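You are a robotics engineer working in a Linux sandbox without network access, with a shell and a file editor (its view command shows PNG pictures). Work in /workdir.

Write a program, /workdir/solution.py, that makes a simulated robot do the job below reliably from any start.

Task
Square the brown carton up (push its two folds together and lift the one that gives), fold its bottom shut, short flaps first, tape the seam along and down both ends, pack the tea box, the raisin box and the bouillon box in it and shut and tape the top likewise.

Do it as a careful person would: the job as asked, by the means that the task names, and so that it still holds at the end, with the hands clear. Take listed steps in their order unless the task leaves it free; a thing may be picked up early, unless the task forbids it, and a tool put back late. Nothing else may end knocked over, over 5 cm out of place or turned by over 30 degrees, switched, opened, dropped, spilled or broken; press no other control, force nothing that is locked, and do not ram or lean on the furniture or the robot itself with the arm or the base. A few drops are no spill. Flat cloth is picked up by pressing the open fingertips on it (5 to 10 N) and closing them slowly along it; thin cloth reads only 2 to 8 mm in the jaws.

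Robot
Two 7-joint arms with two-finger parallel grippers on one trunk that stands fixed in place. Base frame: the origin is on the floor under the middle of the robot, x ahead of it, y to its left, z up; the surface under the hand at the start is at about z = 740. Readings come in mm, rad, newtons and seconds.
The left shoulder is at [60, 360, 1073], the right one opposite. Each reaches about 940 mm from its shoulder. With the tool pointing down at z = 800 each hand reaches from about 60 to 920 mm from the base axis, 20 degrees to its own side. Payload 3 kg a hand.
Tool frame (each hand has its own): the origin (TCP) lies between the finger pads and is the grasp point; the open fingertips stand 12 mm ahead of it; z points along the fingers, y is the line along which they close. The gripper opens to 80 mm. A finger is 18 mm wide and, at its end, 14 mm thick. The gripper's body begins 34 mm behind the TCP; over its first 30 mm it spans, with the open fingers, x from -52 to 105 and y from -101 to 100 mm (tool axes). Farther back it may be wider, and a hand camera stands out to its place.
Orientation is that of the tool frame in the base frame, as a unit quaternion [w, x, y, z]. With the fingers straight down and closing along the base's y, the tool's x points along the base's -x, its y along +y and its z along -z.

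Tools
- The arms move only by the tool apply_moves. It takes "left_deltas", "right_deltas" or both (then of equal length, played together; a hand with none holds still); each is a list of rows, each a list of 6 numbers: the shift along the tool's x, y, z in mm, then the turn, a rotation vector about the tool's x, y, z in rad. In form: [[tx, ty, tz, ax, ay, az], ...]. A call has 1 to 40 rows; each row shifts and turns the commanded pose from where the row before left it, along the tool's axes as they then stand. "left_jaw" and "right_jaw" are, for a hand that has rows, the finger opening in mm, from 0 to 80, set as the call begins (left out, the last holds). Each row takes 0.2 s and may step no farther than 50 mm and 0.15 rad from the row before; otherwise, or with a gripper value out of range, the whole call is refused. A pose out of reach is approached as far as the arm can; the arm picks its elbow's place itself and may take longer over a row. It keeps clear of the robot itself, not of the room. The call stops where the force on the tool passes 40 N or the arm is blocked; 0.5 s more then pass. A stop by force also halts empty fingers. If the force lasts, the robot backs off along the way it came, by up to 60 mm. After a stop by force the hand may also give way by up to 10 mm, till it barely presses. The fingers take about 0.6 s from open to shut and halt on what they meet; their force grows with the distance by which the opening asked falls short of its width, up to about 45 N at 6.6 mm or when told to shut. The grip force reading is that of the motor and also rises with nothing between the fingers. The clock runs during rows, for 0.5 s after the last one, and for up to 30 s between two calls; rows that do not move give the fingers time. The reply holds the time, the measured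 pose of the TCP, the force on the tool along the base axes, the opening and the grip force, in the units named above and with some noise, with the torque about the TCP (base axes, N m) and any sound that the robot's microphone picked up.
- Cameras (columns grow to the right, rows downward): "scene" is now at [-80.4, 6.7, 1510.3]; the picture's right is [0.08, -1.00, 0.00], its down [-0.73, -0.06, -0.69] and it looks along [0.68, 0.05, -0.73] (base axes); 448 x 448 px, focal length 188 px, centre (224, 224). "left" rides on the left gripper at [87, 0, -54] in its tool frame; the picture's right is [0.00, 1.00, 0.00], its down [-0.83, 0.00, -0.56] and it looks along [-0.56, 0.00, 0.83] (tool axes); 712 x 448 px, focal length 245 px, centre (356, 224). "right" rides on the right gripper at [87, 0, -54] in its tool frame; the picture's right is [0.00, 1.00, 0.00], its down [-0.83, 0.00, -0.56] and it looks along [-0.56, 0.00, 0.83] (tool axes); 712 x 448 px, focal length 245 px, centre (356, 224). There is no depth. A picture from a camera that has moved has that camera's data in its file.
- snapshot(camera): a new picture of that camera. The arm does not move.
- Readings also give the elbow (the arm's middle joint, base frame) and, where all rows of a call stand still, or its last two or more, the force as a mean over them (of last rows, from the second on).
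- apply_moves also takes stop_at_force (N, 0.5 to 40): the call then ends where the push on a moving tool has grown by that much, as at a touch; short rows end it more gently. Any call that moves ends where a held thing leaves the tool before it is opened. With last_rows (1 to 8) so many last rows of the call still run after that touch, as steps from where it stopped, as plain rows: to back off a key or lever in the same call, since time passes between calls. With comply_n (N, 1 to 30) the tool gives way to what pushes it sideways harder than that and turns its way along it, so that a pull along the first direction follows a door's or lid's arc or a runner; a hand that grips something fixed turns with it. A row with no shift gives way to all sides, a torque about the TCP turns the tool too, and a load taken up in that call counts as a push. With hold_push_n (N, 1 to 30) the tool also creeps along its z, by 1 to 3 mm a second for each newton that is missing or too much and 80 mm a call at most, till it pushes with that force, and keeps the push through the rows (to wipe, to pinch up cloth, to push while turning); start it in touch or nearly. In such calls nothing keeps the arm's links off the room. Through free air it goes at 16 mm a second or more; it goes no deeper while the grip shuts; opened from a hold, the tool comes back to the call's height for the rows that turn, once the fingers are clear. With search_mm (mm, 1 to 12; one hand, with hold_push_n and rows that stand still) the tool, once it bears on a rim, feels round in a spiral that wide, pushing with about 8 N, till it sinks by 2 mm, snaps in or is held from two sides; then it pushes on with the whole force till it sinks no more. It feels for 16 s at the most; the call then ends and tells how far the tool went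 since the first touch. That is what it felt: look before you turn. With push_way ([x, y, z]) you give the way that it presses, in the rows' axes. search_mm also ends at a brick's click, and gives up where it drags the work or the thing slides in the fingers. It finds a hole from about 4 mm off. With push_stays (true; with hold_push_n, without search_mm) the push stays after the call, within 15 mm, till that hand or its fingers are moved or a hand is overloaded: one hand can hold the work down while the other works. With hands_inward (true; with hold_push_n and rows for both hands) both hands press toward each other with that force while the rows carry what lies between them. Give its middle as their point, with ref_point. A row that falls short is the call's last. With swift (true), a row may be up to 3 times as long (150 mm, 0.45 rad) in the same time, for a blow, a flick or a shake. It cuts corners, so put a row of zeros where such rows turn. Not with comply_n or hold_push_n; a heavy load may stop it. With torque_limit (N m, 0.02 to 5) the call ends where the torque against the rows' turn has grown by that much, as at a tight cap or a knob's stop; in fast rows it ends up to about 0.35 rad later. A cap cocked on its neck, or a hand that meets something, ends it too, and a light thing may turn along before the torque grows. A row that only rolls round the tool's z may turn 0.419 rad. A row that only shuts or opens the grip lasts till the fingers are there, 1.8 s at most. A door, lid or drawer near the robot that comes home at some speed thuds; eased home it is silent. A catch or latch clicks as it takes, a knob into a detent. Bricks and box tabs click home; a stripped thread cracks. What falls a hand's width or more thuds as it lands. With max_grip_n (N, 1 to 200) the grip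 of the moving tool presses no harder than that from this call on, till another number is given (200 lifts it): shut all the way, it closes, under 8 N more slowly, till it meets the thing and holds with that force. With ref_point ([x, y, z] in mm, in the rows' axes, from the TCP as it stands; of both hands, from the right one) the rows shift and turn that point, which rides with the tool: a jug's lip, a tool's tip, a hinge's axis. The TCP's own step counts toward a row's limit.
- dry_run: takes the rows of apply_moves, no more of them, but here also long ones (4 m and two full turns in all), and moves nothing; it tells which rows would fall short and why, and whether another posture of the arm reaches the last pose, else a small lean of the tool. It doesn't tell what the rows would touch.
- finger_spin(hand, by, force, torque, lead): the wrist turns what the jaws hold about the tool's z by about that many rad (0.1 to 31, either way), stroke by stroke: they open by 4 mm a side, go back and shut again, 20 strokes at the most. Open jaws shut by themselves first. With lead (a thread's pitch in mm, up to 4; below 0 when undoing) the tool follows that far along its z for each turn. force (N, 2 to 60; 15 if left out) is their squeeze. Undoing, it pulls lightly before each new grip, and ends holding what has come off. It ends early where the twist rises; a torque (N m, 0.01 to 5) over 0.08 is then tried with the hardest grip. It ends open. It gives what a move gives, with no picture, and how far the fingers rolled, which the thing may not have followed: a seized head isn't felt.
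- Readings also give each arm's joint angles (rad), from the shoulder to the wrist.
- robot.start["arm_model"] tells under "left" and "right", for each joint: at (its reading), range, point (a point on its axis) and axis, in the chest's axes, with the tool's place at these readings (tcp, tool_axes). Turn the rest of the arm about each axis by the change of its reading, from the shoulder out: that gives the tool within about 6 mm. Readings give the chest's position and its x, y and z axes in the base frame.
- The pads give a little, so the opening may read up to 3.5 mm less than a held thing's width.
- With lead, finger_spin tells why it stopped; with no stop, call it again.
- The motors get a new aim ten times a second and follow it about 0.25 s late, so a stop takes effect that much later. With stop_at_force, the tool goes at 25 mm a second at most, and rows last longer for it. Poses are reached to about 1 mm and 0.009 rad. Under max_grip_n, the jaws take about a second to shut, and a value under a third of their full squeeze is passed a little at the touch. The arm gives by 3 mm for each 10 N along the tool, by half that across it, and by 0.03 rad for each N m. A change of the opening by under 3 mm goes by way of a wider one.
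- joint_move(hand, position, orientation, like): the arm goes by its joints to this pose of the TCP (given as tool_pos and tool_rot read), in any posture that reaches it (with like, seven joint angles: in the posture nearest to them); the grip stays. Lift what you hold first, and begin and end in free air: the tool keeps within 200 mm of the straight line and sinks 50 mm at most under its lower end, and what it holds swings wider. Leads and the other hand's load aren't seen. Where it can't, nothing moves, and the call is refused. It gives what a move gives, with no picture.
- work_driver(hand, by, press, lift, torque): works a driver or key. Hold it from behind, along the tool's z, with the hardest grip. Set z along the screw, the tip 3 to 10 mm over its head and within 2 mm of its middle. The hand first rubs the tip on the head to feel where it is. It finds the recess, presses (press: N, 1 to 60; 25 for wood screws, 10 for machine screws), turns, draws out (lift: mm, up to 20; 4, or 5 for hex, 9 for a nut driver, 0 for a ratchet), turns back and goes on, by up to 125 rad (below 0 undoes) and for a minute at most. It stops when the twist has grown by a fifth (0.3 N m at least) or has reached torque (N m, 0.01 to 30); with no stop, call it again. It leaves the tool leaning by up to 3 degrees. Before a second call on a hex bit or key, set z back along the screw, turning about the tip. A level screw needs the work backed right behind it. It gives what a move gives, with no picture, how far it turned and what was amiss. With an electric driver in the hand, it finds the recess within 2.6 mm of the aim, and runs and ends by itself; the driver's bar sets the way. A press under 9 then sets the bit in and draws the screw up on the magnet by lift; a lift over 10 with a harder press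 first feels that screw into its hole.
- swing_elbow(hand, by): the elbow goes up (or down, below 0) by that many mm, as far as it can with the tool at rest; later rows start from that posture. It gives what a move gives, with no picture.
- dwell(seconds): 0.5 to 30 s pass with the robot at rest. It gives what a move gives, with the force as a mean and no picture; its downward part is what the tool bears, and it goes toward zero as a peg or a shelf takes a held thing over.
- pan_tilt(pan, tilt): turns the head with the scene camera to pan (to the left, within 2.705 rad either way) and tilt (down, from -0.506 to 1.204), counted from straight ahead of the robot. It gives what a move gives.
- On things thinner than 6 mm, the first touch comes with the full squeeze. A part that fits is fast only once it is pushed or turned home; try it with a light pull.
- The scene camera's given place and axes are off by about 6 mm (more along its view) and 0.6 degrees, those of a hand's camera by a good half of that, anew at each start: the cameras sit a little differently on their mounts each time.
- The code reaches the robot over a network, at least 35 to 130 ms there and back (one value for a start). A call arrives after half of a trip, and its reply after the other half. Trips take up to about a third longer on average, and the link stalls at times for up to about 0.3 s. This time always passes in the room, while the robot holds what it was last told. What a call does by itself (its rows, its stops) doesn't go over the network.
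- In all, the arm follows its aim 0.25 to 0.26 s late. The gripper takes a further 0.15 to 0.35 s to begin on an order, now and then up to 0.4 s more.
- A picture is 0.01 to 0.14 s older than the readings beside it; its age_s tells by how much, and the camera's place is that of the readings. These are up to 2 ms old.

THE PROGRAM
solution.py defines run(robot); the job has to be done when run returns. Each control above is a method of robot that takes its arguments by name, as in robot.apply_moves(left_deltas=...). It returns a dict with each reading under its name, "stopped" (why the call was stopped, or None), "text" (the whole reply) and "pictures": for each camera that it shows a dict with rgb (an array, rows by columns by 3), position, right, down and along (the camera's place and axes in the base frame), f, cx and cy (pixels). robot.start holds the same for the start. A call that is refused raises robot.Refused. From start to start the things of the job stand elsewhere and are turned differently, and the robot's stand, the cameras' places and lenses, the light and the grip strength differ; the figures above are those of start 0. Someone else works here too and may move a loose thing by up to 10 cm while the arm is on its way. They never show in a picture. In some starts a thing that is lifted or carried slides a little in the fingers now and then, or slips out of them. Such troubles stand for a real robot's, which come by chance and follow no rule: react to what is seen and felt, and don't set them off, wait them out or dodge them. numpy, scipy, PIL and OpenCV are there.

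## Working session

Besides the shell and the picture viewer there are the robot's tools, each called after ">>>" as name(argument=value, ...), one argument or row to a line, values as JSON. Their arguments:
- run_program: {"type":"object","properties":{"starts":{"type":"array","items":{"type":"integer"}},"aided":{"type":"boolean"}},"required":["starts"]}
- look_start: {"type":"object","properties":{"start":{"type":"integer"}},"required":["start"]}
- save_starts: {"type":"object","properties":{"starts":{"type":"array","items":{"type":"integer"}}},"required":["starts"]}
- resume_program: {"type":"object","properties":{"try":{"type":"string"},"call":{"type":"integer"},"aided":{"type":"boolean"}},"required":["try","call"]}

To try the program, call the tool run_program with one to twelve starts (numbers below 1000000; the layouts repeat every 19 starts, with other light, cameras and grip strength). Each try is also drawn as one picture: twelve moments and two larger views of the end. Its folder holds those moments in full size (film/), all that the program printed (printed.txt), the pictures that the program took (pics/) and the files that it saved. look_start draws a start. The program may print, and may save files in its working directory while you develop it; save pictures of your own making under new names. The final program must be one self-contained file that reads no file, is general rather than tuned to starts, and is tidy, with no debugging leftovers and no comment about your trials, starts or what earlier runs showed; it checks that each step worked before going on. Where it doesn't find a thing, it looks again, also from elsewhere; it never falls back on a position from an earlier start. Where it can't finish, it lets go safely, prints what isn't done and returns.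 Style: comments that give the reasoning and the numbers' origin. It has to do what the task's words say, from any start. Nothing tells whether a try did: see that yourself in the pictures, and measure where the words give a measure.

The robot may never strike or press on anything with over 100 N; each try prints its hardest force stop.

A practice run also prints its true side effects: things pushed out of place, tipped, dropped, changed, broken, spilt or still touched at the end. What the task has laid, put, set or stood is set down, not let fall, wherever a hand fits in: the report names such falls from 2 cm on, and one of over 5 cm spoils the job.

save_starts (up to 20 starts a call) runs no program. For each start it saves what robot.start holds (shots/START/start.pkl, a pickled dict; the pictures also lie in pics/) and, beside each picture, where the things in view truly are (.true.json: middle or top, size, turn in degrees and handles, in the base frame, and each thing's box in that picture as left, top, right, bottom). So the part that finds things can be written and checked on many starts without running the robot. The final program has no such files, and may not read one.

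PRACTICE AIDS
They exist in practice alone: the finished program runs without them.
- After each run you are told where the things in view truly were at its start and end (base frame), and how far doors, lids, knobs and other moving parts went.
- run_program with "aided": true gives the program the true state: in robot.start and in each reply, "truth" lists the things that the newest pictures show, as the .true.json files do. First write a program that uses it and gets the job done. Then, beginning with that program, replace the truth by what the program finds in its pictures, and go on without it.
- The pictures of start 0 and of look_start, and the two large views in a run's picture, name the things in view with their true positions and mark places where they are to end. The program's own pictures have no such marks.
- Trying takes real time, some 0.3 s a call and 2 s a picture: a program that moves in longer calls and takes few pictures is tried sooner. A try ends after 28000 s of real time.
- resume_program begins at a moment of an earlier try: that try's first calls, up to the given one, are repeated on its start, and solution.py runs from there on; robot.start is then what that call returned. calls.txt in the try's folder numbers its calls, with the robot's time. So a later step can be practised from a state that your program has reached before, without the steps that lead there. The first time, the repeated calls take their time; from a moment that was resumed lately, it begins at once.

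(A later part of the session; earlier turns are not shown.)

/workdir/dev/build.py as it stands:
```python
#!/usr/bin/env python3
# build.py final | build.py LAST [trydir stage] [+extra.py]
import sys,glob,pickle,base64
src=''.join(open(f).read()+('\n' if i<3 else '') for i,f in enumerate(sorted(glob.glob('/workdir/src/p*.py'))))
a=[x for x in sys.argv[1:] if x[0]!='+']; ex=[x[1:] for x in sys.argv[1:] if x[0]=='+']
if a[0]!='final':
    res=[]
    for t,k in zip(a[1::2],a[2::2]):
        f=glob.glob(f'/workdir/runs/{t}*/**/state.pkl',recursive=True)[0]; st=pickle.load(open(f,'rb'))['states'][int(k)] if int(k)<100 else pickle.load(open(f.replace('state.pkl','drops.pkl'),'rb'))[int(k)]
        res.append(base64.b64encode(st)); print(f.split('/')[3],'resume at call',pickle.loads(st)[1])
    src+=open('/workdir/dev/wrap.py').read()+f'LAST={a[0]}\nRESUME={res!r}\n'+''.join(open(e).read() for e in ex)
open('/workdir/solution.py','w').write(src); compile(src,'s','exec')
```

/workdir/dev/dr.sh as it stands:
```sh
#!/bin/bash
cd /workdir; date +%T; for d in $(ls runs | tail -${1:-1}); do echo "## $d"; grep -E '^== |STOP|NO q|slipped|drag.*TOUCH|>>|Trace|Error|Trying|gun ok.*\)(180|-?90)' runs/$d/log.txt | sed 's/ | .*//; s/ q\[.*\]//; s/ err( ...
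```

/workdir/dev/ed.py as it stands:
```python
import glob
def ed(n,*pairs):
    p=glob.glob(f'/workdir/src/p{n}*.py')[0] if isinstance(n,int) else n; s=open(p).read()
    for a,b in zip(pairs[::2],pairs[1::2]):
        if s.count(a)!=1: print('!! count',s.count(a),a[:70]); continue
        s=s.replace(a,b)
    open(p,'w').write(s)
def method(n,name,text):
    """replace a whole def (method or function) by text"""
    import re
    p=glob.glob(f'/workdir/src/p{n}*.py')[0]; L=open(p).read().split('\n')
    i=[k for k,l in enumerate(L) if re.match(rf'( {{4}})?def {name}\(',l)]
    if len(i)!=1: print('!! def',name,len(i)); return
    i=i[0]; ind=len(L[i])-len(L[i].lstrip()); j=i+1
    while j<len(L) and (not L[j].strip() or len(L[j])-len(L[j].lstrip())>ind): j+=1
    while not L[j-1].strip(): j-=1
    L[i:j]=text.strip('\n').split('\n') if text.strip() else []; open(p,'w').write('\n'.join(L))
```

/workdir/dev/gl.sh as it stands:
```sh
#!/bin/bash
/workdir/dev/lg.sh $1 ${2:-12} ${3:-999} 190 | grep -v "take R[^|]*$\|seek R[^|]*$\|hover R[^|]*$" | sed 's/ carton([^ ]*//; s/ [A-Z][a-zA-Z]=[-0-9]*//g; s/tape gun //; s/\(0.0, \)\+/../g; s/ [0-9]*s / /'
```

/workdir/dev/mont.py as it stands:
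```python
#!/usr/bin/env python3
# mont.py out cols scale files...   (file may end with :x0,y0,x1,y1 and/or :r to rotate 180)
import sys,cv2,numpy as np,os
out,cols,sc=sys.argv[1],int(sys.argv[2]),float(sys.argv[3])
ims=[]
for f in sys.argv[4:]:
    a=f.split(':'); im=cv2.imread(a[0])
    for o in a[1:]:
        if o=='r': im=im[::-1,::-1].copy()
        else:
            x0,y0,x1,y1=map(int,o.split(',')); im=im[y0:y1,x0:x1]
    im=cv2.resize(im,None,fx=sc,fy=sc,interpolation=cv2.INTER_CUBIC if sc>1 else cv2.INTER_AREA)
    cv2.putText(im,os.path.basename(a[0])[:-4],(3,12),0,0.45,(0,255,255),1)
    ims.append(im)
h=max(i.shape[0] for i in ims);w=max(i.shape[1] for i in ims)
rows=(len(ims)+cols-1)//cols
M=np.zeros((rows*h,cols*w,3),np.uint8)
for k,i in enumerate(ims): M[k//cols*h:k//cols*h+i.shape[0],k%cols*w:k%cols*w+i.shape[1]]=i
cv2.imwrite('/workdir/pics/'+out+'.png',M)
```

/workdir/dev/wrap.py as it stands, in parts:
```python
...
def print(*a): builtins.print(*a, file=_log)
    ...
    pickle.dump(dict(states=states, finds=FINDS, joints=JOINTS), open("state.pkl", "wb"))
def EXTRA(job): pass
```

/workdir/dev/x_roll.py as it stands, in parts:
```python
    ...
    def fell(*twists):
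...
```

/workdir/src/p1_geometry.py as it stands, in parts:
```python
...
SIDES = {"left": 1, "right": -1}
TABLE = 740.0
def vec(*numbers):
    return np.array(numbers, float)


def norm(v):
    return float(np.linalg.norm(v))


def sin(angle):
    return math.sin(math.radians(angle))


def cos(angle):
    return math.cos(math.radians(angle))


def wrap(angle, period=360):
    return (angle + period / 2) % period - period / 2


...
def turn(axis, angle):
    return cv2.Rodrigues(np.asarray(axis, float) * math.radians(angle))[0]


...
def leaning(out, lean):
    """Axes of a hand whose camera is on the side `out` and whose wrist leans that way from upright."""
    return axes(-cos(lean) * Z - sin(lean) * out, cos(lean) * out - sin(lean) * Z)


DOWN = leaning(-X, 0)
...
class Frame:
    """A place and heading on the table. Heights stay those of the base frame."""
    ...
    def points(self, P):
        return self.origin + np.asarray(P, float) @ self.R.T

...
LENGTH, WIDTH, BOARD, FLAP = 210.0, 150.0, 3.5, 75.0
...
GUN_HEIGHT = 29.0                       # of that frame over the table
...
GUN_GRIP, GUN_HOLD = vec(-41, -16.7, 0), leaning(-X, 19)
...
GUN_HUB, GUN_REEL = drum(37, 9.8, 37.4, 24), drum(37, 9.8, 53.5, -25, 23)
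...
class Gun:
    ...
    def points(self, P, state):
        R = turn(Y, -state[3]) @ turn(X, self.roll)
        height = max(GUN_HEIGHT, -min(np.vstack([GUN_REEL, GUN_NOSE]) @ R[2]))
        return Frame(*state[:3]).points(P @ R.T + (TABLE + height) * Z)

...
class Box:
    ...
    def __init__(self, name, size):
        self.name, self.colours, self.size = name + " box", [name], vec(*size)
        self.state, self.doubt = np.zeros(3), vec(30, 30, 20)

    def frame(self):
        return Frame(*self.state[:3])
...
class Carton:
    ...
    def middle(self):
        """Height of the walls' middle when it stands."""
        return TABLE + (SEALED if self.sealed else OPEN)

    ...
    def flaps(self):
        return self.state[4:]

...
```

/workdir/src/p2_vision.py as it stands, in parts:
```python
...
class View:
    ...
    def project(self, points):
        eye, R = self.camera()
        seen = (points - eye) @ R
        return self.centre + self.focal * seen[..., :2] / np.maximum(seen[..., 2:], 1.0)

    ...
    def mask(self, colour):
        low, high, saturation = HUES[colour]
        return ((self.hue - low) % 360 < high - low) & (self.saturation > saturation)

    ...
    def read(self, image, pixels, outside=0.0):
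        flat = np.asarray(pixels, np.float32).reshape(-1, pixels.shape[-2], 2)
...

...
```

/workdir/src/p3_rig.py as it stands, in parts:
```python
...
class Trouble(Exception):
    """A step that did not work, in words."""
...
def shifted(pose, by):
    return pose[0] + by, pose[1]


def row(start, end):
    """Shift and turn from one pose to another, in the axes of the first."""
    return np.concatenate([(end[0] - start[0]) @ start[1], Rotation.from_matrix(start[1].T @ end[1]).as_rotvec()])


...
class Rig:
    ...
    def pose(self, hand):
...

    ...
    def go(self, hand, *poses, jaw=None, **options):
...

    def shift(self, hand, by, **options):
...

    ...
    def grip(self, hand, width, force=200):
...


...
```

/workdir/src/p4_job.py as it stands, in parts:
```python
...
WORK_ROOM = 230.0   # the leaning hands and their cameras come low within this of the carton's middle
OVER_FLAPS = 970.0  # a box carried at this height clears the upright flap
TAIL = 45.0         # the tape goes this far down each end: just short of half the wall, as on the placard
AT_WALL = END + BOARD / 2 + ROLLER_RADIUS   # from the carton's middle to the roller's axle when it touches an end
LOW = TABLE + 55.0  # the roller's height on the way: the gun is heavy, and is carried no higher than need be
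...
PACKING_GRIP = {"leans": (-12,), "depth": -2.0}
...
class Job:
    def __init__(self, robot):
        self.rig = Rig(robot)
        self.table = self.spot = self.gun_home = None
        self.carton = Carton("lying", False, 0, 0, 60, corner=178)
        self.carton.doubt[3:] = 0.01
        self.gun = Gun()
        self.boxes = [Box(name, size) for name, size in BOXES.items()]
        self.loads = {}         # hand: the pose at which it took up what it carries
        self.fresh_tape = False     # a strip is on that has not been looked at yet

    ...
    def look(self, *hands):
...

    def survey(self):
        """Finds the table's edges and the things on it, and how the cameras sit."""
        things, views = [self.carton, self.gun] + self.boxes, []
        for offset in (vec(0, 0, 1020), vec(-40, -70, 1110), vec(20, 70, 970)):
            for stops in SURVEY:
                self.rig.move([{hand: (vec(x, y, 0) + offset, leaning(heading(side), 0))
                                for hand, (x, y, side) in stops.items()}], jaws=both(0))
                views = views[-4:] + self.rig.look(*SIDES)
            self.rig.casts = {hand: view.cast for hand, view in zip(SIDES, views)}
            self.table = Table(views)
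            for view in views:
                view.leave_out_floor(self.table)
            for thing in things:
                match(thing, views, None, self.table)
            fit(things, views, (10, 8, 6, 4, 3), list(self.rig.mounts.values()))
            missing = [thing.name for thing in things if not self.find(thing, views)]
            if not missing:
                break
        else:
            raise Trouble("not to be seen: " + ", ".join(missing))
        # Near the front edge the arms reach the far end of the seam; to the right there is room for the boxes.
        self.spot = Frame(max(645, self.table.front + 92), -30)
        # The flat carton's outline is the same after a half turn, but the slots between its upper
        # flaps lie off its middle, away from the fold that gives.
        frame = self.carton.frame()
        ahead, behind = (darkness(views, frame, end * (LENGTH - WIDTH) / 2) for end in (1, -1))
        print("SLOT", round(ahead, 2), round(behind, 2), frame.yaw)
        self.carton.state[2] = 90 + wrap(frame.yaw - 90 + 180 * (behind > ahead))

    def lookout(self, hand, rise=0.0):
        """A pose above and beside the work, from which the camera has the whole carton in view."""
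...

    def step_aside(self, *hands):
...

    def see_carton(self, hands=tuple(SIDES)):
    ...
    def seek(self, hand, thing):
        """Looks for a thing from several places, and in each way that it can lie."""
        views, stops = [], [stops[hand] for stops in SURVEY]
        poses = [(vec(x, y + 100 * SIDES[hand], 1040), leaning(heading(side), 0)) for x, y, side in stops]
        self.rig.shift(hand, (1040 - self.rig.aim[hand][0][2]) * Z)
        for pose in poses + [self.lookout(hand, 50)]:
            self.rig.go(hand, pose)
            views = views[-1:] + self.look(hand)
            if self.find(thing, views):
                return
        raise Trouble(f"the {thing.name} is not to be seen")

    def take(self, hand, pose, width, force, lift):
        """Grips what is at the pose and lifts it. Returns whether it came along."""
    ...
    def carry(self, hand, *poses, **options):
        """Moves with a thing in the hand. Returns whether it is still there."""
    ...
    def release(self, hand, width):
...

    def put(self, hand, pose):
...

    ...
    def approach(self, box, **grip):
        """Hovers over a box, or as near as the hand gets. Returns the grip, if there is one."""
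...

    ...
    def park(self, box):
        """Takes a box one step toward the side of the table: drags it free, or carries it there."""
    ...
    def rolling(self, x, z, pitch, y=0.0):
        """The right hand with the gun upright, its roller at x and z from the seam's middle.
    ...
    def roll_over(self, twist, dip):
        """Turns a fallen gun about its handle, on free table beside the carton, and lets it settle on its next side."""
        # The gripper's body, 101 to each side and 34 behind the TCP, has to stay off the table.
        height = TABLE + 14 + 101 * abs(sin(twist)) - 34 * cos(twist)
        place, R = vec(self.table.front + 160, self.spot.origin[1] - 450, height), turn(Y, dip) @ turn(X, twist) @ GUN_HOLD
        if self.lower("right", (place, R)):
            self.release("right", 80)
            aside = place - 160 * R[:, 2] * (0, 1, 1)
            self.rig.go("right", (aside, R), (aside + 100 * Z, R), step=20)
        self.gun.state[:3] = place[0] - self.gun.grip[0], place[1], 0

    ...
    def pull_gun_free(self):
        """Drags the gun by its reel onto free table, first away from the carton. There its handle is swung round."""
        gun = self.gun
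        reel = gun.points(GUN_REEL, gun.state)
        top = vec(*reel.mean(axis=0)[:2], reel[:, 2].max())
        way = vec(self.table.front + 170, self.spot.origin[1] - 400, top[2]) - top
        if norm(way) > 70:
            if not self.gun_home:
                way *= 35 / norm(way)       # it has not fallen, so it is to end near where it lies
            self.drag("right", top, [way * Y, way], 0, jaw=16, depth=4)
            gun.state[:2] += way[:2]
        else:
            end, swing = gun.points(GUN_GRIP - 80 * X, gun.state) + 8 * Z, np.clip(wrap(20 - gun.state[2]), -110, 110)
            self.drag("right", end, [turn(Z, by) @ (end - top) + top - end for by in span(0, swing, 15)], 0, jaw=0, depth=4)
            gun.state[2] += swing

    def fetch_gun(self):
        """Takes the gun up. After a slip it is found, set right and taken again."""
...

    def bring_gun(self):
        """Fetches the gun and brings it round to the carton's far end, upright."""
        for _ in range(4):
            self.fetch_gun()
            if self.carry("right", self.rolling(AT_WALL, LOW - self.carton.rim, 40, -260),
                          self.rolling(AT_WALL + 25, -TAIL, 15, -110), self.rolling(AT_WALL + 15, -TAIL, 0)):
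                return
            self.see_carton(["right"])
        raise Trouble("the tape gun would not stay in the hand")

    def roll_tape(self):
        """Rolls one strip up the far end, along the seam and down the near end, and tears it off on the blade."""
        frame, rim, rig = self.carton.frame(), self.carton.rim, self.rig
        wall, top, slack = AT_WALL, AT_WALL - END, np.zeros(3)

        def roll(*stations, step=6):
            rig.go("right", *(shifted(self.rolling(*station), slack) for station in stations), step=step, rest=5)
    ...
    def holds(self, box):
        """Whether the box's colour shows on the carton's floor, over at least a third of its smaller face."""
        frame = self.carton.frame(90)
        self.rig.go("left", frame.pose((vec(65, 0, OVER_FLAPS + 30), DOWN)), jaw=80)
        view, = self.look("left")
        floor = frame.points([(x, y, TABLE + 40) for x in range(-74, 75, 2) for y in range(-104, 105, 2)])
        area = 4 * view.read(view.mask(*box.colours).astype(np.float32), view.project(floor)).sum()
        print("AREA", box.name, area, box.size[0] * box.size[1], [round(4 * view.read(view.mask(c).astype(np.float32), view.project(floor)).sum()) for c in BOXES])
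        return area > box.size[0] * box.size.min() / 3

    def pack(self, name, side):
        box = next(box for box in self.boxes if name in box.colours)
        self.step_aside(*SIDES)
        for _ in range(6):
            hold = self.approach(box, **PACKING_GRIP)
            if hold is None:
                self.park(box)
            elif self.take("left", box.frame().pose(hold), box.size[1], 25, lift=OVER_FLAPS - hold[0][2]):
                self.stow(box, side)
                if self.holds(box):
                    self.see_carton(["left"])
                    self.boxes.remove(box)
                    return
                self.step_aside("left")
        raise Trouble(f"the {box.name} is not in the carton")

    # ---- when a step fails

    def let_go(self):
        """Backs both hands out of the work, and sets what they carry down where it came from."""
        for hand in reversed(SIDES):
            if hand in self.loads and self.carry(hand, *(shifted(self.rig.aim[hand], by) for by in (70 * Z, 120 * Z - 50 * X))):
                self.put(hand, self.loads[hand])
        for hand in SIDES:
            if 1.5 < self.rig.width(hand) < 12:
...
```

```bash
cd /workdir && sed -i "s/cut -c1-170; done/cut -c1-170; done | sed 's,tape gun \\\\([oN]\\\\),\\\\1,; s,  FIND,,' | awk '\/^#[0-9]\/{printf \"%s; \",\$0; next}{print}'/" dev/dr.sh; dev/dr.sh; grep EXTRA runs/077*/log.txt | sed 's/ L([^ ]*//' | cut -c1-120
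```

```text
00:19:52
## 077_start77
== DROP 0 u=0.54 call 130 [766.0, -414.0, 769.0] -38.0 0 0
#134 NO (878,-641,-4,0); == DROP 1 u=0.87 call 147 [708.0, -270.0, 769.0] -54.0 0 0
== DROP 2 u=0.93 call 163 [762.0, -285.0, 902.0] -10.0 84 0
 #165 344s unwind R(607,-151,1099)F(1,-8,-1)w22 right [-1.161, 0.55, 1.648, 2.032, -0.454, 0.981, -0.595] STOP stopped (right hand): the force on the tool passed its limi
== DROP 3 u=1.15 call 178 [827.0, -209.0, 904.0] -3.0 89 0
#183 NO (754,-255,46,0); #186 NO (754,-255,46,0); #188 NO (754,-255,46,0); #190 NO (754,-255,46,0); #192 NO (754,-255,46,0); == FAIL in 8: Trouble('the tape gun is not to be seen')
 #127 255s EXTRA R(767,-458,899)F(0,0,-4)w22 | gun(810,-455,890)y-15t49 leaflet(1066,-219,873)y-85 
 #128 258s EXTRA R(767,-458,900)w80 | gun(766,-414,769)y-38 
 #129 261s EXTRA R(767,-458,900)w0
 #130 261s EXTRA pic2 scene
 #144 296s EXTRA R(712,-302,940)F(0,0,-4)w22 | gun(751,-307,921)y-14t78 
 #145 299s EXTRA R(711,-302,940)w80 | gun(708,-270,769)y-54 
 #146 302s EXTRA R(712,-302,941)w0
 #147 302s EXTRA pic7 scene
 #160 332s EXTRA R(707,-285,948)F(0,1,-4)w22 | gun(747,-287,928)y-9t84 
 #161 335s EXTRA R(707,-285,948)w80 | gun(738,-286,893)y-8t84 
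 #162 338s EXTRA R(706,-285,948)w23 | gun(762,-285,902)y-10t84 
 #163 338s EXTRA pic12 scene
 #175 367s EXTRA R(769,-207,1008)F(0,0,-4)w22 | gun(803,-207,979)y-1t89 
 #176 371s EXTRA R(769,-206,1008)w80 | gun(835,-206,901)y1t90 
 #177 374s EXTRA R(768,-206,1007)w24 | gun(827,-209,904)y-3t89 
 #178 374s EXTRA pic16 scene
```

```bash
cd /workdir && cat > dev/x_seat.py <<'EOF'

_rt = Job.roll_tape
def roll_tape(self):
    v, = self.look("right"); p, R = self.rig.pose("right")
    im = np.clip(v.rgb, 0, 255).astype(np.uint8)[:, :, ::-1].copy()
    for q in v.project(p + (GUN_HUB - GUN_GRIP) @ GUN_HOLD @ R.T): cv2.circle(im, (int(q[0]), int(q[1])), 1, (255, 255, 0), -1)
    cv2.imwrite(f"seat{PX.n}.jpg", np.hstack([im, np.dstack([v.mask("red") * 255] * 3).astype(np.uint8)]))
    _rt(self)
Job.roll_tape = roll_tape
EOF
python3 dev/build.py 99 070_start59 19 070_start75 19 +dev/x_seat.py
```

```text
070_start59 resume at call 253
070_start75 resume at call 277
```

>>> resume_program(
  try="070_start59",
  call=253,
  aided=true,
)

```text
start 59: the program ran to its end; ended at 685 s after 56 calls; force stops 0; side effects: none; picture: runs/078_start59/film.png
truly, at the start (base frame, mm): brown carton middle [651.0, -151.0, 742.0], turned -89.0 degrees; tea box middle [619.0, 147.0, 760.0], turned -176.0 degrees; brown carton inside top [606.0, -152.0, 818.0], turned -89.0 degrees; raisin box middle [745.0, 49.0, 755.0], turned 168.0 degrees; bouillon box middle [765.0, 165.0, 756.0], turned -156.0 degrees; brown carton back bottom flap middle [566.0, -303.0, 751.0], turned to 0.0 degrees (shut 90.0, open 0.0); brown carton back wall middle [655.0, -301.0, 751.0], turned to 178.0 degrees (shut 90.0, open 0.0); brown carton front bottom flap middle [562.0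, -153.0, 742.0], turned to 0.0 degrees (shut 90.0, open 0.0); brown carton left bottom flap middle [565.0, -123.0, 748.0], turned to 0.0 degrees (shut 90.0, open 0.0); brown carton left wall middle [650.0, -121.0, 748.0], turned to 2.0 degrees (shut 90.0, open 0.0); brown carton back top flap middle [744.0, -298.0, 751.0], turned to 0.0 degrees (shut 90.0, open 0.0); brown carton front top flap middle [740.0, -149.0, 742.0], turned to 0.0 degrees (shut 90.0, open 0.0); brown carton left top flap middle [735.0, -119.0, 748.0], turned to 0.0 degrees (shut 90.0, open 0.0); red tape gun middle [768.0, -516.0, 769.0], turned 24.0 degrees
truly, at the end (base frame, mm): brown carton middle [640.0, 51.0, 792.0], turned 0.0 degrees; brown carton front top flap middle [640.0, 13.0, 843.0], turned to 90.3 degrees (shut 90.0, open 0.0); brown carton back top flap middle [646.0, -64.0, 843.0], turned to 90.1 degrees (shut 90.0, open 0.0); brown carton left top flap middle [574.0, -24.0, 839.0], turned to 90.0 degrees (shut 90.0, open 0.0); brown carton back wall middle [646.0, -102.0, 792.0], turned to 92.6 degrees (shut 90.0, open 0.0); brown carton right top flap middle [712.0, -27.0, 839.0], turned to 90.0 degrees (shut 90.0, open 0.0); brown carton left wall middle [536.0, -26.0, 792.0], turned to 87.4 degrees (shut 90.0, open 0.0); brown carton right wall middle [750.0, -26.0, 792.0], turned to 87.4 degrees (shut 90.0, open 0.0)
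truly, parts that move: brown carton back bottom flap turns from 90 (shut) to 0 (open) degrees: 0 at the start, -0.4 to 90.3 on the way, 90 at the end; brown carton back wall turns from 90 (shut) to 0 (open) degrees: 178 at the start, 48.4 to 178 on the way, 92.6 at the end; brown carton front bottom flap turns from 90 (shut) to 0 (open) degrees: 0 at the start, -0.5 to 90.3 on the way, 90 at the end; brown carton left bottom flap turns from 90 (shut) to 0 (open) degrees: 0 at the start, 0 to 116.1 on the way, 89.7 at the end; brown carton left wall turns from 90 (shut) to 0 (open) degrees: 2 at the start, 2 to 131.6 on the way, 87.4 at the end; brown carton back top flap turns from 90 (shut) to 0 (open) degrees: 0 at the start, -0.9 to 90.3 on the way, 90.1 at the end; brown carton front top flap turns from 90 (shut) to 0 (open) degrees: 0 at the start, -126.2 to 90.3 on the way, 90.3 at the end; brown carton left top flap turns from 90 (shut) to 0 (open) degrees: 0 at the start, -118.7 to 113.9 on the way, 90 at the end
ok
```

>>> resume_program(
  try="070_start75",
  call=277,
  aided=true,
)

```text
start 75: the program ran to its end; ended at 805 s after 86 calls; force stops 0; side effects: none; picture: runs/079_start75/film.png
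truly, at the start (base frame, mm): brown carton middle [727.0, -218.0, 742.0], turned -88.0 degrees; tea box middle [663.0, 27.0, 760.0], turned 178.0 degrees; brown carton inside top [682.0, -220.0, 818.0], turned -88.0 degrees; raisin box middle [834.0, 49.0, 755.0], turned -6.0 degrees; bouillon box middle [707.0, 115.0, 756.0], turned 171.0 degrees; brown carton left bottom flap middle [641.0, -191.0, 748.0], turned to 0.0 degrees (shut 90.0, open 0.0); brown carton front bottom flap middle [638.0, -221.0, 742.0], turned to 0.0 degrees (shut 90.0, open 0.0); brown carton back bottom flap middle [644.0, -371.0, 751.0], turned to 0.0 degrees (shut 90.0, open 0.0); brown carton right bottom flap middle [650.0, -401.0, 744.0], turned to -0.0 degrees (shut 90.0, open 0.0); brown carton left wall middle [726.0, -188.0, 748.0], turned to 2.0 degrees (shut 90.0, open 0.0); brown carton back wall middle [733.0, -368.0, 751.0], turned to 178.0 degrees (shut 90.0, open 0.0)
truly, at the end (base frame, mm): brown carton middle [671.0, 50.0, 792.0], turned 1.0 degrees; brown carton front top flap middle [671.0, 12.0, 843.0], turned to 90.3 degrees (shut 90.0, open 0.0); brown carton back top flap middle [679.0, -65.0, 843.0], turned to 90.2 degrees (shut 90.0, open 0.0); brown carton left top flap middle [606.0, -26.0, 839.0], turned to 90.0 degrees (shut 90.0, open 0.0); brown carton back wall middle [679.0, -103.0, 792.0], turned to 92.5 degrees (shut 90.0, open 0.0); brown carton right top flap middle [744.0, -27.0, 839.0], turned to 90.0 degrees (shut 90.0, open 0.0); brown carton left wall middle [568.0, -28.0, 792.0], turned to 87.5 degrees (shut 90.0, open 0.0); brown carton right wall middle [782.0, -25.0, 792.0], turned to 87.5 degrees (shut 90.0, open 0.0)
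truly, parts that move: brown carton left bottom flap turns from 90 (shut) to 0 (open) degrees: 0 at the start, 0 to 111.9 on the way, 89.7 at the end; brown carton front bottom flap turns from 90 (shut) to 0 (open) degrees: 0 at the start, -1.5 to 90.3 on the way, 90 at the end; brown carton back bottom flap turns from 90 (shut) to 0 (open) degrees: 0 at the start, -1.2 to 90.3 on the way, 90 at the end; brown carton right bottom flap turns from 90 (shut) to 0 (open) degrees: -0 at the start, -0 to 112.5 on the way, 89.7 at the end; brown carton left wall turns from 90 (shut) to 0 (open) degrees: 2 at the start, 2 to 130.6 on the way, 87.5 at the end; brown carton back wall turns from 90 (shut) to 0 (open) degrees: 178 at the start, 49.4 to 178 on the way, 92.5 at the end; brown carton back top flap turns from 90 (shut) to 0 (open) degrees: 0 at the start, -0.9 to 90.3 on the way, 90.2 at the end; brown carton front top flap turns from 90 (shut) to 0 (open) degrees: 0 at the start, -125.1 to 90.3 on the way, 90.3 at the end
ok
```

```bash
cd /workdir && dev/dr.sh 2; grep -h "bring_gun\|^TAPE" runs/07[89]*/log.txt | sed 's/ L([^ ]*//; s/ [A-Z][a-zA-Z]=[-0-9]*//g' | cut -c1-260; python3 dev/mont.py m 1 0.6 runs/07[89]*/seat*.jpg
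```

```text
00:45:44
## 078_start59
== 19 tape the top (call 253, 0s) corner 87.4
 #260 562s bring_gun R(707,-240,966)w0 STOP stopped in row 18 (right hand): the held thing left the tool; the commanded pose is now the measured one
Something slipped out of the right hand.
== END ok 685s
## 079_start75
== 19 tape the top (call 277, 0s) corner 87.4
 #284 604s bring_gun R(723,-260,963)w0 STOP stopped in row 18 (right hand): the held thing left the tool; the commanded pose is now the measured one
Something slipped out of the right hand.
#291 ok (826,-202,-30,19)-90; #293 ok (828,-203,-32,22)-90;  #295 644s drag R(868,-225,861)w16 TOUCH
#300 ok (719,-406,-32,20)-90; == END ok 805s
 #260 562s bring_gun R(707,-240,966)w0 STOP stopped in row 18 (right hand): the held thing left the tool; the commanded pose is now the measured one | tea(645,-25,765)y91t4 raisin(587,-28,762)y93 bouillon(705,-28,763)y91 gun(749,-260,769)y-41 leaflet(1084,-219
 #261 564s bring_gun R(708,-243,966)w0
 #272 594s bring_gun R(812,-31,982)F(0,0,-4)w22 | gun(830,-31,941)y-76t89 
TAPE [0.61, 0.57, 0.53, 0.54, 0.53, 0.47, 0.36] [0.29, 0.42]
 #284 604s bring_gun R(723,-260,963)w0 STOP stopped in row 18 (right hand): the held thing left the tool; the commanded pose is now the measured one | tea(676,-28,763)y91 raisin(617,-27,762)y-91 gun(828,-204,789)y-32t90 leaflet(1086,-219,873)y-91 
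 #285 606s bring_gun R(722,-264,963)w0
 #317 698s bring_gun R(835,-28,980)F(-1,0,-4)w22 | gun(854,-28,937)y-11t90 
TAPE [0.58, 0.56, 0.53, 0.59, 0.6, 0.61, 0.58] [0.48, 0.6]
```

View /workdir/pics/m.png

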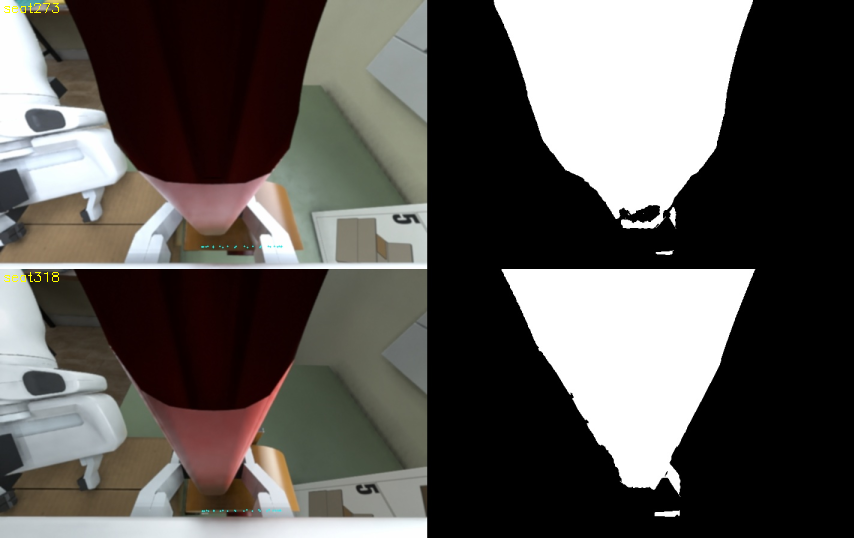

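```bash
cd /workdir && cat > /tmp/e9.py <<'EOF'
import sys; sys.path.insert(0,'/workdir/dev')
from ed import ed, method
method(4,'bring_gun','''
    def bring_gun(self):
        """Fetches the gun and brings it round to the carton's far end, upright."""
        for _ in range(4):
            self.fetch_gun()
            beside, corner = self.rolling(AT_WALL, LOW - self.carton.rim, 40, -260), self.rolling(AT_WALL + 25, -TAIL, 15, -110)
            if self.carry("right", beside, corner, self.rolling(AT_WALL + 15, -TAIL, 0)):
                # Unless the gun has slid by 20 or more, its handle is right under the lens, up to the picture's top.
                view, = self.look("right")
                if view.mask("red")[:10].mean() > 0.12:
                    return
                if self.carry("right", shifted(corner, 30 * Z), shifted(beside, 90 * Z)):
                    self.put("right", (self.clearing + (TABLE + GUN_HEIGHT) * Z, GUN_HOLD))
            self.see_carton(["right"])
        raise Trouble("the tape gun would not stay in the hand")
''')
ed(4,'self.table = self.spot = self.gun_home = None','self.table = self.spot = self.clearing = self.gun_home = None',
'''        self.spot = Frame(max(645, self.table.front + 92), -30)
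''','''        self.spot = Frame(max(645, self.table.front + 92), -30)
        self.clearing = vec(self.table.front + 160, -470, 0)    # where a fallen gun is set right, ahead of the right arm
''','''vec(self.table.front + 160, self.spot.origin[1] - 450, height)''','self.clearing + height * Z',
'''way = vec(self.table.front + 170, self.spot.origin[1] - 400, top[2]) - top''','way = self.clearing - top * (1, 1, 0)',
'OVER_FLAPS = 970.0  # a box carried at this height clears the upright flap','OVER_FLAPS = 950.0  # at this height a box clears the spread flaps, and the fingers the upright one')
method(4,'stow','''
    def within(self, y, z, roll=0.0, yaw=0.0):
        """The left hand in the carton, z above its floor. Off the middle it has to roll, for its body to clear the wall."""
        return self.carton.frame(90).pose((vec(-4, y, TABLE + 2 * BOARD + z), turn(Z, yaw) @ turn(X, roll) @ leaning(-X, -12)))

    def stow(self, box, side):
        """Sets the box in the hand down: at the carton's right end (side -1), its left end (1) or between (0).

        Returns whether it stayed in the hand till then.
        """
        roll, width = 22 * side, self.rig.width("left")
        pose = self.within(48 * side, (box.size.min() + 2) * cos(roll) + width / 2 * abs(sin(roll)), roll)
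        if not (self.carry("left", at_height(self.rig.aim["left"], OVER_FLAPS), at_height(pose, OVER_FLAPS), shifted(pose, 110 * Z))
                and self.carry("left", shifted(pose, -4 * Z), stop_at_force=5)):
            return False
        if self.rig.pose("left")[0][2] > self.carton.rim - 12:
            raise Trouble(f"the {box.name} does not go down into the carton")
        self.release("left", width + 7)
        return True

    def look_inside(self, box):
        """The box's y and yaw in the carton; None unless its colour covers a third of its smaller face there."""
        frame = self.carton.frame(90)
        self.rig.go("left", at_height(self.rig.aim["left"], OVER_FLAPS))
        self.rig.go("left", frame.pose((vec(65, 0, 1000), DOWN)), jaw=80)
        view, = self.look("left")
        floor = np.array([(x, y, TABLE + 40) for x in range(-74, 75, 2) for y in range(-104, 105, 2)])
        blot = floor[view.read(view.mask(*box.colours).astype(np.float32), view.project(frame.points(floor))) > 0.5]
        if 4 * len(blot) < box.size[0] * box.size.min() / 3:
            return None
        (xx, xy), (_, yy) = np.cov(blot[:, :2].T)
        print("AREA", box.name, 4 * len(blot), blot.mean(axis=0), math.degrees(math.atan2(2 * xy, xx - yy)) / 2)
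        return blot[:, 1].mean(), math.degrees(math.atan2(2 * xy, xx - yy)) / 2

    def touch_inside(self, pose, jaw):
        """Lowers the empty hand into the carton till it bears lightly on something. Returns how far short it stays."""
        self.rig.go("left", at_height(self.rig.aim["left"], OVER_FLAPS), at_height(pose, OVER_FLAPS))
        self.rig.go("left", shifted(pose, 110 * Z), jaw=jaw)
        if self.rig.go("left", pose, stop_at_force=4):
            return self.rig.pose("left")[0][2] - 1 - pose[0][2]
        return 0.0

    def slide_inside(self, start, end):
        """Slides the box that lies at y = start in the carton, under the shut fingertips, which touch 8 inside the TCP."""
        side = np.sign(start)
        start, end = (self.within(y + 8 * side, 40, 25 * side) for y in (start, end))
        short = self.touch_inside(start, 0)
        self.rig.go("left", shifted(start, short * Z), shifted(end, short * Z), step=6)

    def retrieve(self, box, side):
        """Grips a box that has slipped into the carton. The hand fits round it only in the middle."""
        if side > 0:
            self.slide_inside(-50, -72)     # the first box is as high as this one, and in a finger's way
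        opening = np.median(box.size) + 23
        for _ in range(8):
            self.see_carton(["left"])
            y, yaw = self.look_inside(box) or (0, 0)
            if abs(y) > 35:
                self.slide_inside(np.clip(1.2 * y, -76, 76), 24 * np.sign(y))
                continue
            # A finger that lands on the box rakes it toward the middle as it shuts, and the hand turns it straight.
            yaw = np.clip(yaw, -18, 18)
            short = self.touch_inside(self.within(0, box.size.min() + 2, yaw=yaw), opening)
            jaw = 0 if short < 6 else opening - 36
            self.rig.go("left", self.within(0, box.size.min() + 2 + short), jaw=jaw, max_grip_n=25, rest=8)
            if self.rig.width("left") > jaw + 8:
                return self.rig.grip("left", 0, 25) > 12
        return False
''')
method(4,'holds','')
method(4,'pack','''
    def pack(self, name, side):
        box = next(box for box in self.boxes if name in box.colours)
        self.step_aside(*SIDES)
        for _ in range(6):
            hold = self.approach(box, **PACKING_GRIP)
            if hold is None:
                self.park(box)
            elif self.take("left", box.frame().pose(hold), box.size[1], 25, lift=OVER_FLAPS - hold[0][2]):
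                # It is turned before it comes over the flaps.
                set_down = self.carry("left", at_height(self.within(210, 0), OVER_FLAPS)) and self.stow(box, side)
                if self.look_inside(box):
                    if not set_down and self.retrieve(box, side):
                        self.loads["left"] = box.frame().pose(hold)
                        set_down = self.stow(box, side) and self.look_inside(box)
                    if not set_down:
                        print(f"The {box.name} lies in the carton as it fell.")
                    self.rig.go("left", at_height(self.rig.aim["left"], 1000))
                    self.see_carton(["left"])
                    self.boxes.remove(box)
                    return
                self.step_aside("left")
        raise Trouble(f"the {box.name} is not in the carton")
''')
ed(4,'''            self.see_carton(["left"])
            y, yaw = self.look_inside(box) or (0, 0)
''','''            y, yaw = self.look_inside(box) or (0, 0)
''','''        frame = self.carton.frame(90)
        self.rig.go("left", at_height(self.rig.aim["left"], OVER_FLAPS))
        self.rig.go("left", frame.pose''','''        self.rig.go("left", at_height(self.rig.aim["left"], OVER_FLAPS))
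        self.see_carton(["left"])
        frame = self.carton.frame(90)
        self.rig.go("left", frame.pose''','''                    self.rig.go("left", at_height(self.rig.aim["left"], 1000))
                    self.see_carton(["left"])
''','''                    self.rig.go("left", at_height(self.rig.aim["left"], 1000), self.lookout("left"))
''','self.rig.shift(hand, (1040 - self.rig.aim[hand][0][2]) * Z)','self.rig.go(hand, at_height(self.rig.aim[hand], 1040))')
ed(3,'''def row(start''','''def at_height(pose, z):
    return shifted(pose, (z - pose[0][2]) * Z)


def row(start''')
EOF
python3 /tmp/e9.py
cat > dev/x_boxdrop.py <<'EOF'

# deliberate drops of each box on its way into the carton
_stow, _done = Job.stow, set()
def stow(self, box, side):
    if box.name not in _done:
        _done.add(box.name); rig = self.rig
        y, z = DROPAT[box.colours[0]]
        if self.carry("left", at_height(self.within(y, 0, 22 * side * (210 - y) / (210 - 48 * side)), OVER_FLAPS), at_height(self.within(y, 0, 22 * side * (210 - y) / (210 - 48 * side)), z)):
            rig.go("left", rig.aim["left"], jaw=70, rest=6); rig.go("left", rig.aim["left"], jaw=0, rest=4); del self.loads["left"]
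        print("== DROP", box.name, y, z)
        return False
    return _stow(self, box, side)
Job.stow = stow
DROPAT = dict(raisin=(90, 950), bouillon=(48, 900), tea=(40, 950))
EOF
python3 dev/build.py 15 070_start84 13 070_start94 13 070_start83 13 +dev/x_boxdrop.py
cat > dev/bx.sh <<'EOF'
#!/bin/bash
cd /workdir; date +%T; d=${1:-$(ls runs | tail -1)}; grep -E '^== |STOP|NO q|slipped|TOUCH|>>|Trace|Error|Trying|AREA|as it fell|retrieve|slide_in|drag|release' runs/$d/log.txt | sed 's/ q\[.*\]//; s/ err(.*//; s/ [A-Z][a-zA-Z]=[-0-9]*//g; s/(the readings.*//; s/ [0-9]*s / /; s/\(\.[0-9]\)[0-9]*/\1/g' | cut -c1-150
EOF
chmod +x dev/bx.sh
```

```text
070_start84 resume at call 188
070_start94 resume at call 184
070_start83 resume at call 195
```

>>> resume_program(
  try="070_start84",
  call=188,
  aided=true,
)

```text
start 84: the program ran to its end; ended at 811 s after 225 calls; force stops 0; side effects: give tea was dropped, not set down; tea box was let fall 15 cm into its place; picture: runs/080_start84/film.png
truly, at the start (base frame, mm): brown carton middle [645.0, -267.0, 742.0], turned -66.0 degrees; tea box middle [647.0, 82.0, 760.0], turned 167.0 degrees; brown carton inside top [605.0, -285.0, 818.0], turned -66.0 degrees; raisin box middle [622.0, -84.0, 755.0], turned -161.0 degrees; bouillon box middle [772.0, 46.0, 756.0], turned 171.0 degrees; brown carton back bottom flap middle [624.0, -440.0, 751.0], turned to 0.0 degrees (shut 90.0, open 0.0); brown carton front bottom flap middle [564.0, -303.0, 742.0], turned to 0.0 degrees (shut 90.0, open 0.0); brown carton left bottom flap middle [556.0, -273.0, 748.0], turned to 0.0 degrees (shut 90.0, open 0.0); brown carton back wall middle [705.0, -404.0, 751.0], turned to 178.0 degrees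 (shut 90.0, open 0.0); brown carton left wall middle [633.0, -239.0, 748.0], turned to 2.0 degrees (shut 90.0, open 0.0); brown carton back top flap middle [787.0, -369.0, 751.0], turned to 0.0 degrees (shut 90.0, open 0.0); brown carton left top flap middle [711.0, -205.0, 748.0], turned to 0.0 degrees (shut 90.0, open 0.0); brown carton front top flap middle [727.0, -231.0, 742.0], turned to 0.0 degrees (shut 90.0, open 0.0)
truly, at the end (base frame, mm): brown carton middle [562.0, -141.0, 792.0], turned 83.0 degrees; tea box middle [637.0, -111.0, 782.0], turned 175.0 degrees; brown carton inside top [639.0, -150.0, 748.0], turned 83.0 degrees; raisin box middle [613.0, -203.0, 762.0], turned 174.0 degrees; bouillon box middle [640.0, -155.0, 760.0], turned 175.0 degrees; brown carton back top flap middle [716.0, -153.0, 882.0], turned to -1.0 degrees (shut 90.0, open 0.0); brown carton right top flap middle [653.0, -7.0, 857.0], turned to -62.3 degrees (shut 90.0, open 0.0); brown carton back wall middle [715.0, -153.0, 793.0], turned to 92.5 degrees (shut 90.0, open 0.0); brown carton front top flap middle [527.0, -137.0, 858.0], turned to -66.8 degrees (shut 90.0, open 0.0); brown carton left top flap middle [623.0, -287.0, 858.0], turned to -61.7 degrees (shut 90.0, open 0.0); brown carton right wall middle [651.0, -41.0, 793.0], turned to 87.5 degrees (shut 90.0, open 0.0); brown carton left wall middle [626.0, -253.0, 793.0], turned to 87.5 degrees (shut 90.0, open 0.0); brown carton back bottom flap middle [678.0, -149.0, 742.0], turned to 89.7 degrees (shut 90.0, open 0.0); brown carton right bottom flap middle [649.0, -79.0, 746.0], turned to 89.7 degrees (shut 90.0, open 0.0); brown carton front bottom flap middle [600.0, -146.0, 742.0], turned to 89.7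 degrees (shut 90.0, open 0.0); brown carton left bottom flap middle [629.0, -215.0, 746.0], turned to 89.7 degrees (shut 90.0, open 0.0)
truly, parts that move: brown carton back bottom flap turns from 90 (shut) to 0 (open) degrees: 0 at the start, -1.1 to 90.3 on the way, 89.7 at the end; brown carton front bottom flap turns from 90 (shut) to 0 (open) degrees: 0 at the start, -1.2 to 90.3 on the way, 89.7 at the end; brown carton left bottom flap turns from 90 (shut) to 0 (open) degrees: 0 at the start, 0 to 115.3 on the way, 89.7 at the end; brown carton back wall turns from 90 (shut) to 0 (open) degrees: 178 at the start, 47.6 to 178 on the way, 92.5 at the end; brown carton left wall turns from 90 (shut) to 0 (open) degrees: 2 at the start, 2 to 132.4 on the way, 87.5 at the end; brown carton back top flap turns from 90 (shut) to 0 (open) degrees: 0 at the start, -1.2 to 2.3 on the way, -1 at the end; brown carton left top flap turns from 90 (shut) to 0 (open) degrees: 0 at the start, -117.3 to 0 on the way, -61.7 at the end; brown carton front top flap turns from 90 (shut) to 0 (open) degrees: 0 at the start, -126.8 to 1.8 on the way, -66.8 at the end
FAIL 15 Trouble('a pose is out of reach')
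```

```bash
cd /workdir && dev/bx.sh
```

```text
00:58:25
== 13 pack the raisin box (call 188, 0s) corner 87.5
== DROP raisin box 90 950
AREA raisin box 4588 [ -1.   11.4 780. ] -9.5
AREA raisin box 4588 [ -1.5  11.3 780. ] -8.8
 #212 touch_inside L(643,-27,791)w77 TOUCH | carton(572,-24,793)y87t90 raisin(649,-14,761)y168t176 
 #213 retrieve L(647,-23,791)w41 | carton(571,-25,792)y87t90 raisin(647,-24,761)y170t177 
AREA raisin box 4560 [ -2.6   2.7 780. ] -6.4
 #221 touch_inside L(645,-26,780)F(1,0,2)w77 TOUCH
 #222 retrieve L(646,-26,780)w56 | carton(570,-27,792)y87t90 raisin(644,-25,760)y172t177 
 #223 retrieve L(646,-26,780)w56
 #225 stow L(644,-72,788)w55 TOUCH | carton(570,-26,792)y87t90 raisin(642,-79,770)y174t162 
 #226 release L(645,-72,789)w63 | raisin(643,-80,762)y174t180 
AREA raisin box 4720 [ -2.4 -50.6 780. ] -4.3
== 14 pack the bouillon box (call 232, 476s) corner 87.5
== DROP bouillon box 48 900
AREA bouillon box 4236 [ -1.6  62.5 780. ] 7.0
 #251 touch_inside L(643,-83,796)w0 TOUCH | raisin(643,-79,762)y174t180 
 #252 slide_inside L(640,-106,796)w0 | raisin(641,-95,763)y172t180 
AREA bouillon box 4108 [ -2.1  59.8 780. ] 68.4
 #261 touch_inside L(648,54,798)w0 TOUCH | carton(570,-25,793)y87t90 bouillon(650,33,763)y177 
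 #262 slide_inside L(645,8,799)w0 | carton(569,-25,792)y87t90 bouillon(650,32,764)y177 
AREA bouillon box 4096 [ -2.2  59.7 780. ] 17.0
 #270 touch_inside L(651,53,798)w0 TOUCH | carton(570,-25,793)y87t90 bouillon(650,32,763)y177 
 #271 slide_inside L(643,6,797)w0 | carton(569,-26,792)y87t90 bouillon(646,-14,762)y-172t5 
AREA bouillon box 3832 [ -2.   11.5 780. ] 13.8
 #279 touch_inside L(644,-26,791)w68 TOUCH | carton(569,-26,793)y87t90 raisin(641,-95,762)y172t180 bouillon(647,-14,762)y-172t5 
 #280 retrieve L(643,-26,790)w32 | carton(570,-26,793)y87t90 raisin(632,-87,763)y169t180 bouillon(648,-26,760)y-173 
AREA bouillon box 3936 [ -1.2   1.5 780. ] 12.4
 #288 touch_inside L(643,-26,791)w68 TOUCH
 #289 retrieve L(644,-26,791)F(1,-1,4)w32 | carton(570,-26,793)y87t90 raisin(634,-80,763)y175t178 bouillon(649,-24,760)y-176 
AREA bouillon box 3892 [ -1.3   3.1 780. ] 9.3
 #297 touch_inside L(644,-25,791)w68 TOUCH | carton(570,-26,793)y87t90 
 #298 retrieve L(643,-27,791)F(0,-1,4)w32 | raisin(633,-72,764)y-180t173 bouillon(650,-21,760)y-180 
AREA bouillon box 4004 [ -2.2   6.1 780. ] 8.3
 #306 touch_inside L(644,-25,791)w68 TOUCH | carton(570,-26,792)y87t90 
 #307 retrieve L(644,-26,791)F(0,0,4)w32 | carton(570,-24,793)y87t90 raisin(630,-67,763)y178t177 bouillon(650,-17,760)y180 
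AREA bouillon box 4152 [ -3.6   9.2 780. ] 7.8
 #315 touch_inside L(644,-24,791)w68 TOUCH
 #316 retrieve L(644,-26,791)w34 | carton(570,-23,793)y87t90 raisin(628,-65,762)y180t180 bouillon(650,-15,760)y180 
AREA bouillon box 4112 [ -3.1   8.8 780. ] 7.0
 #324 touch_inside L(643,-23,791)w68 TOUCH
 #325 retrieve L(644,-24,791)F(0,1,4)w33 | carton(571,-19,793)y87t90 raisin(627,-62,763)y179t177 bouillon(651,-12,760)y180t1 
The bouillon box lies in the carton as it fell.
== 15 pack the tea box (call 326, 661s) corner 87.5
== DROP tea box 40 950
AREA tea box 2544 [-15.1  80.5 780. ] -2.3
AREA tea box 2512 [-14.5  80.2 780. ] -1.3
 #350 touch_inside L(650,63,822)w0 TOUCH | tea(648,55,775)y178t90 
 #351 slide_inside L(648,12,823)F(1,2,5)w0 | carton(571,-19,793)y87t90 tea(647,32,781)y179t49 bouillon(651,-12,760)y179 
AREA tea box 2128 [-10.7  52.  780. ] 8.5
 #359 touch_inside L(650,51,815)w0 TOUCH | carton(571,-19,793)y87t90 raisin(627,-63,762)y179t180 
 #360 slide_inside L(647,12,814)F(0,2,5)w0 | carton(569,-42,793)y87t90 tea(645,-8,781)y178t52 raisin(624,-99,762)y178t180 bouillon(648,-51,760)y178 
AREA tea box 2788 [-10.6  36.9 780. ] 7.7
 #368 touch_inside L(647,9,819)w0 TOUCH
 #369 slide_inside L(646,-10,819)F(0,3,4)w0 | carton(568,-61,793)y87t90 tea(644,-26,782)y178t52 raisin(623,-118,762)y177t180 bouillon(647,-70,760)y178
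AREA tea box 2976 [-11.9  35.6 780. ] 8.1
 #377 touch_inside L(646,-11,820)w0 TOUCH
 #378 slide_inside L(645,-30,820)F(-1,3,3)w0 | carton(567,-79,792)y86t90 tea(642,-45,782)y177t51 raisin(621,-137,762)y177t180 bouillon(646,-88,760)y17
AREA tea box 2892 [-12.1  35.1 780. ] 7.5
 #386 touch_inside L(645,-30,820)w0 TOUCH
 #387 slide_inside L(644,-50,821)F(1,3,3)w0 | carton(565,-98,792)y86t90 tea(640,-64,781)y177t50 raisin(619,-156,762)y176t180 bouillon(644,-108,760)y17
 #388 look_inside L(643,-51,937)w0 | tea(639,-64,782)y177t50  >> left hand out of reach, approached as far as the arm can: row 4 (row 4: the arm is st
 #391 look_inside L(707,-103,1000)w80 >> left hand out of reach, approached as far as the arm can: row 8 (row 8: the arm is stretched; short by 3.0 mm
AREA tea box 2916 [-12.1  34.5 780. ] 5.9
 #395 touch_inside L(641,-98,817)w80 TOUCH | carton(565,-101,792)y85t90 tea(639,-68,782)y177t50 raisin(619,-160,762)y176t180 bouillon(643,-112,760)y17
 #396 retrieve L(639,-101,817)w43 | carton(564,-120,792)y84t90 tea(639,-88,782)y176t50 raisin(616,-179,762)y175t180 bouillon(642,-132,760)y176 
 #400 look_inside L(700,-117,1002)w80 >> left hand out of reach, approached as far as the arm can: row 8 (row 8: the arm is stretched; short by 16.0 m
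AREA tea box 3528 [-14.1  34.7 780. ] 4.6
 #404 touch_inside L(638,-121,816)w80 TOUCH | carton(563,-122,792)y84t90 tea(638,-90,782)y175t50 raisin(616,-182,762)y175t180 bouillon(642,-134,760)y1
 #405 retrieve L(638,-124,816)w43 | carton(562,-141,792)y83t90 tea(637,-111,782)y175t50 raisin(614,-203,762)y174t180 bouillon(640,-155,760)y175 
 #409 look_inside L(693,-129,1005)w80 >> left hand out of reach, approached as far as the arm can: row 8 (row 8: the arm is stretched; short by 30.0 m
Trying again to pack the tea box: a pose is out of reach
 #410 let_go L(691,-128,1017)w80 R(576,-407,1058)w0 >> left hand out of reach, approached as far as the arm can: row 2 (row 2: the arm is stretched; s
== FAIL in 15: Trouble('a pose is out of reach')
```

```bash
cd /workdir && cat > /tmp/e10.py <<'EOF'
import sys; sys.path.insert(0,'/workdir/dev')
from ed import ed, method
method(4,'touch_inside','''
    def touch_inside(self, pose, jaw):
        """Lowers the empty hand into the carton till it touches something. Returns how far short of the pose it stays."""
        self.rig.go("left", at_height(pose, OVER_FLAPS), shifted(pose, 110 * Z), jaw=jaw)
        self.rig.go("left", pose, stop_at_force=4)
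        return self.rig.pose("left")[0][2] - pose[0][2]
''')
method(4,'slide_inside','''
    def slide_inside(self, start, end):
        """Slides the box that lies at y = start in the carton, under the shut fingertips, which touch 8 inside the TCP."""
        side = np.sign(start)
        poses = [self.within(y + 8 * side, 40, 25 * side) for y in (start, end)]
        pressed = self.touch_inside(poses[0], 0) - 2.5
        self.rig.go("left", *(shifted(pose, pressed * Z) for pose in poses), step=6)
''')
method(4,'retrieve','''
    def retrieve(self, box, side):
        """Grips a box that has slipped into the carton, in the middle, where alone the hand fits. Returns whether it could."""
        if side > 0:
            self.slide_inside(-42, -74)     # the first box is as high as this one, and in a finger's way
        for _ in range(7):
            seen = self.look_inside(box)
            if not seen or norm(self.carton.frame().origin - self.spot.origin) > 40:
                break
            y, yaw = seen
            if abs(y) > 35:
                self.slide_inside(np.clip(1.2 * y, -76, 76), 24 * np.sign(y))
                continue
            # A finger that lands on the box rakes it toward the middle as it shuts, and the hand turns it straight.
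            opening, depth = min(80, np.median(box.size) + 14 + abs(y) + abs(yaw) / 4), box.size.min() + 2
            short = self.touch_inside(self.within(0, depth, yaw=np.clip(yaw, -18, 18)), opening)
            jaw, up = (0, short + 1) if short < 6 else (opening - np.clip(2 * abs(y), 16, 50), short - 1.5)
            self.rig.go("left", self.within(0, depth + up), jaw=jaw, max_grip_n=25, rest=8)
            if self.rig.width("left") > jaw + 5 and self.rig.grip("left", 0, 25) > 12:
                self.loads["left"] = box.home
                return True
        print(f"The {box.name} stays in the carton as it fell.")
        return False
''')
method(4,'pack','''
    def fetch_box(self, box):
        """Lifts a box and turns it for packing before it comes over the flaps. Returns whether it is in the hand."""
        self.step_aside(*SIDES)
        hold = self.approach(box, **PACKING_GRIP)
        if hold is None:
            self.park(box)
            return False
        box.home = box.frame().pose(hold)
        return (self.take("left", box.home, box.size[1], 25, lift=OVER_FLAPS - hold[0][2])
                and self.carry("left", at_height(self.within(210, 0), OVER_FLAPS)))

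    def pack(self, name, side):
        box, set_down = next(box for box in self.boxes if name in box.colours), False
        for _ in range(9):
            inside = box.home and self.look_inside(box)
            if inside and (set_down or not self.retrieve(box, side)):
                return self.boxes.remove(box)
            set_down = (inside or self.fetch_box(box)) and self.stow(box, side)
        raise Trouble(f"the {box.name} is not in the carton")
''')
ed(1,'''        self.state, self.doubt = np.zeros(3), vec(30, 30, 20)
''','''        self.state, self.doubt = np.zeros(3), vec(30, 30, 20)
        self.home = None    # the hand's pose when it was taken for packing
''')
ed('/workdir/dev/wrap.py','def EXTRA(job): pass','def EXTRA(job): pass\nBox.home = None')
EOF
python3 /tmp/e10.py; python3 dev/build.py 15 070_start84 13 070_start94 13 070_start83 13 +dev/x_boxdrop.py >/dev/null; sed -i 's/s\/ err(.\*\/\/;/s\/ err(.*\/\/; s\/ carton([^ ]*\/\/;/' dev/bx.sh
```

```text
(no output)
```

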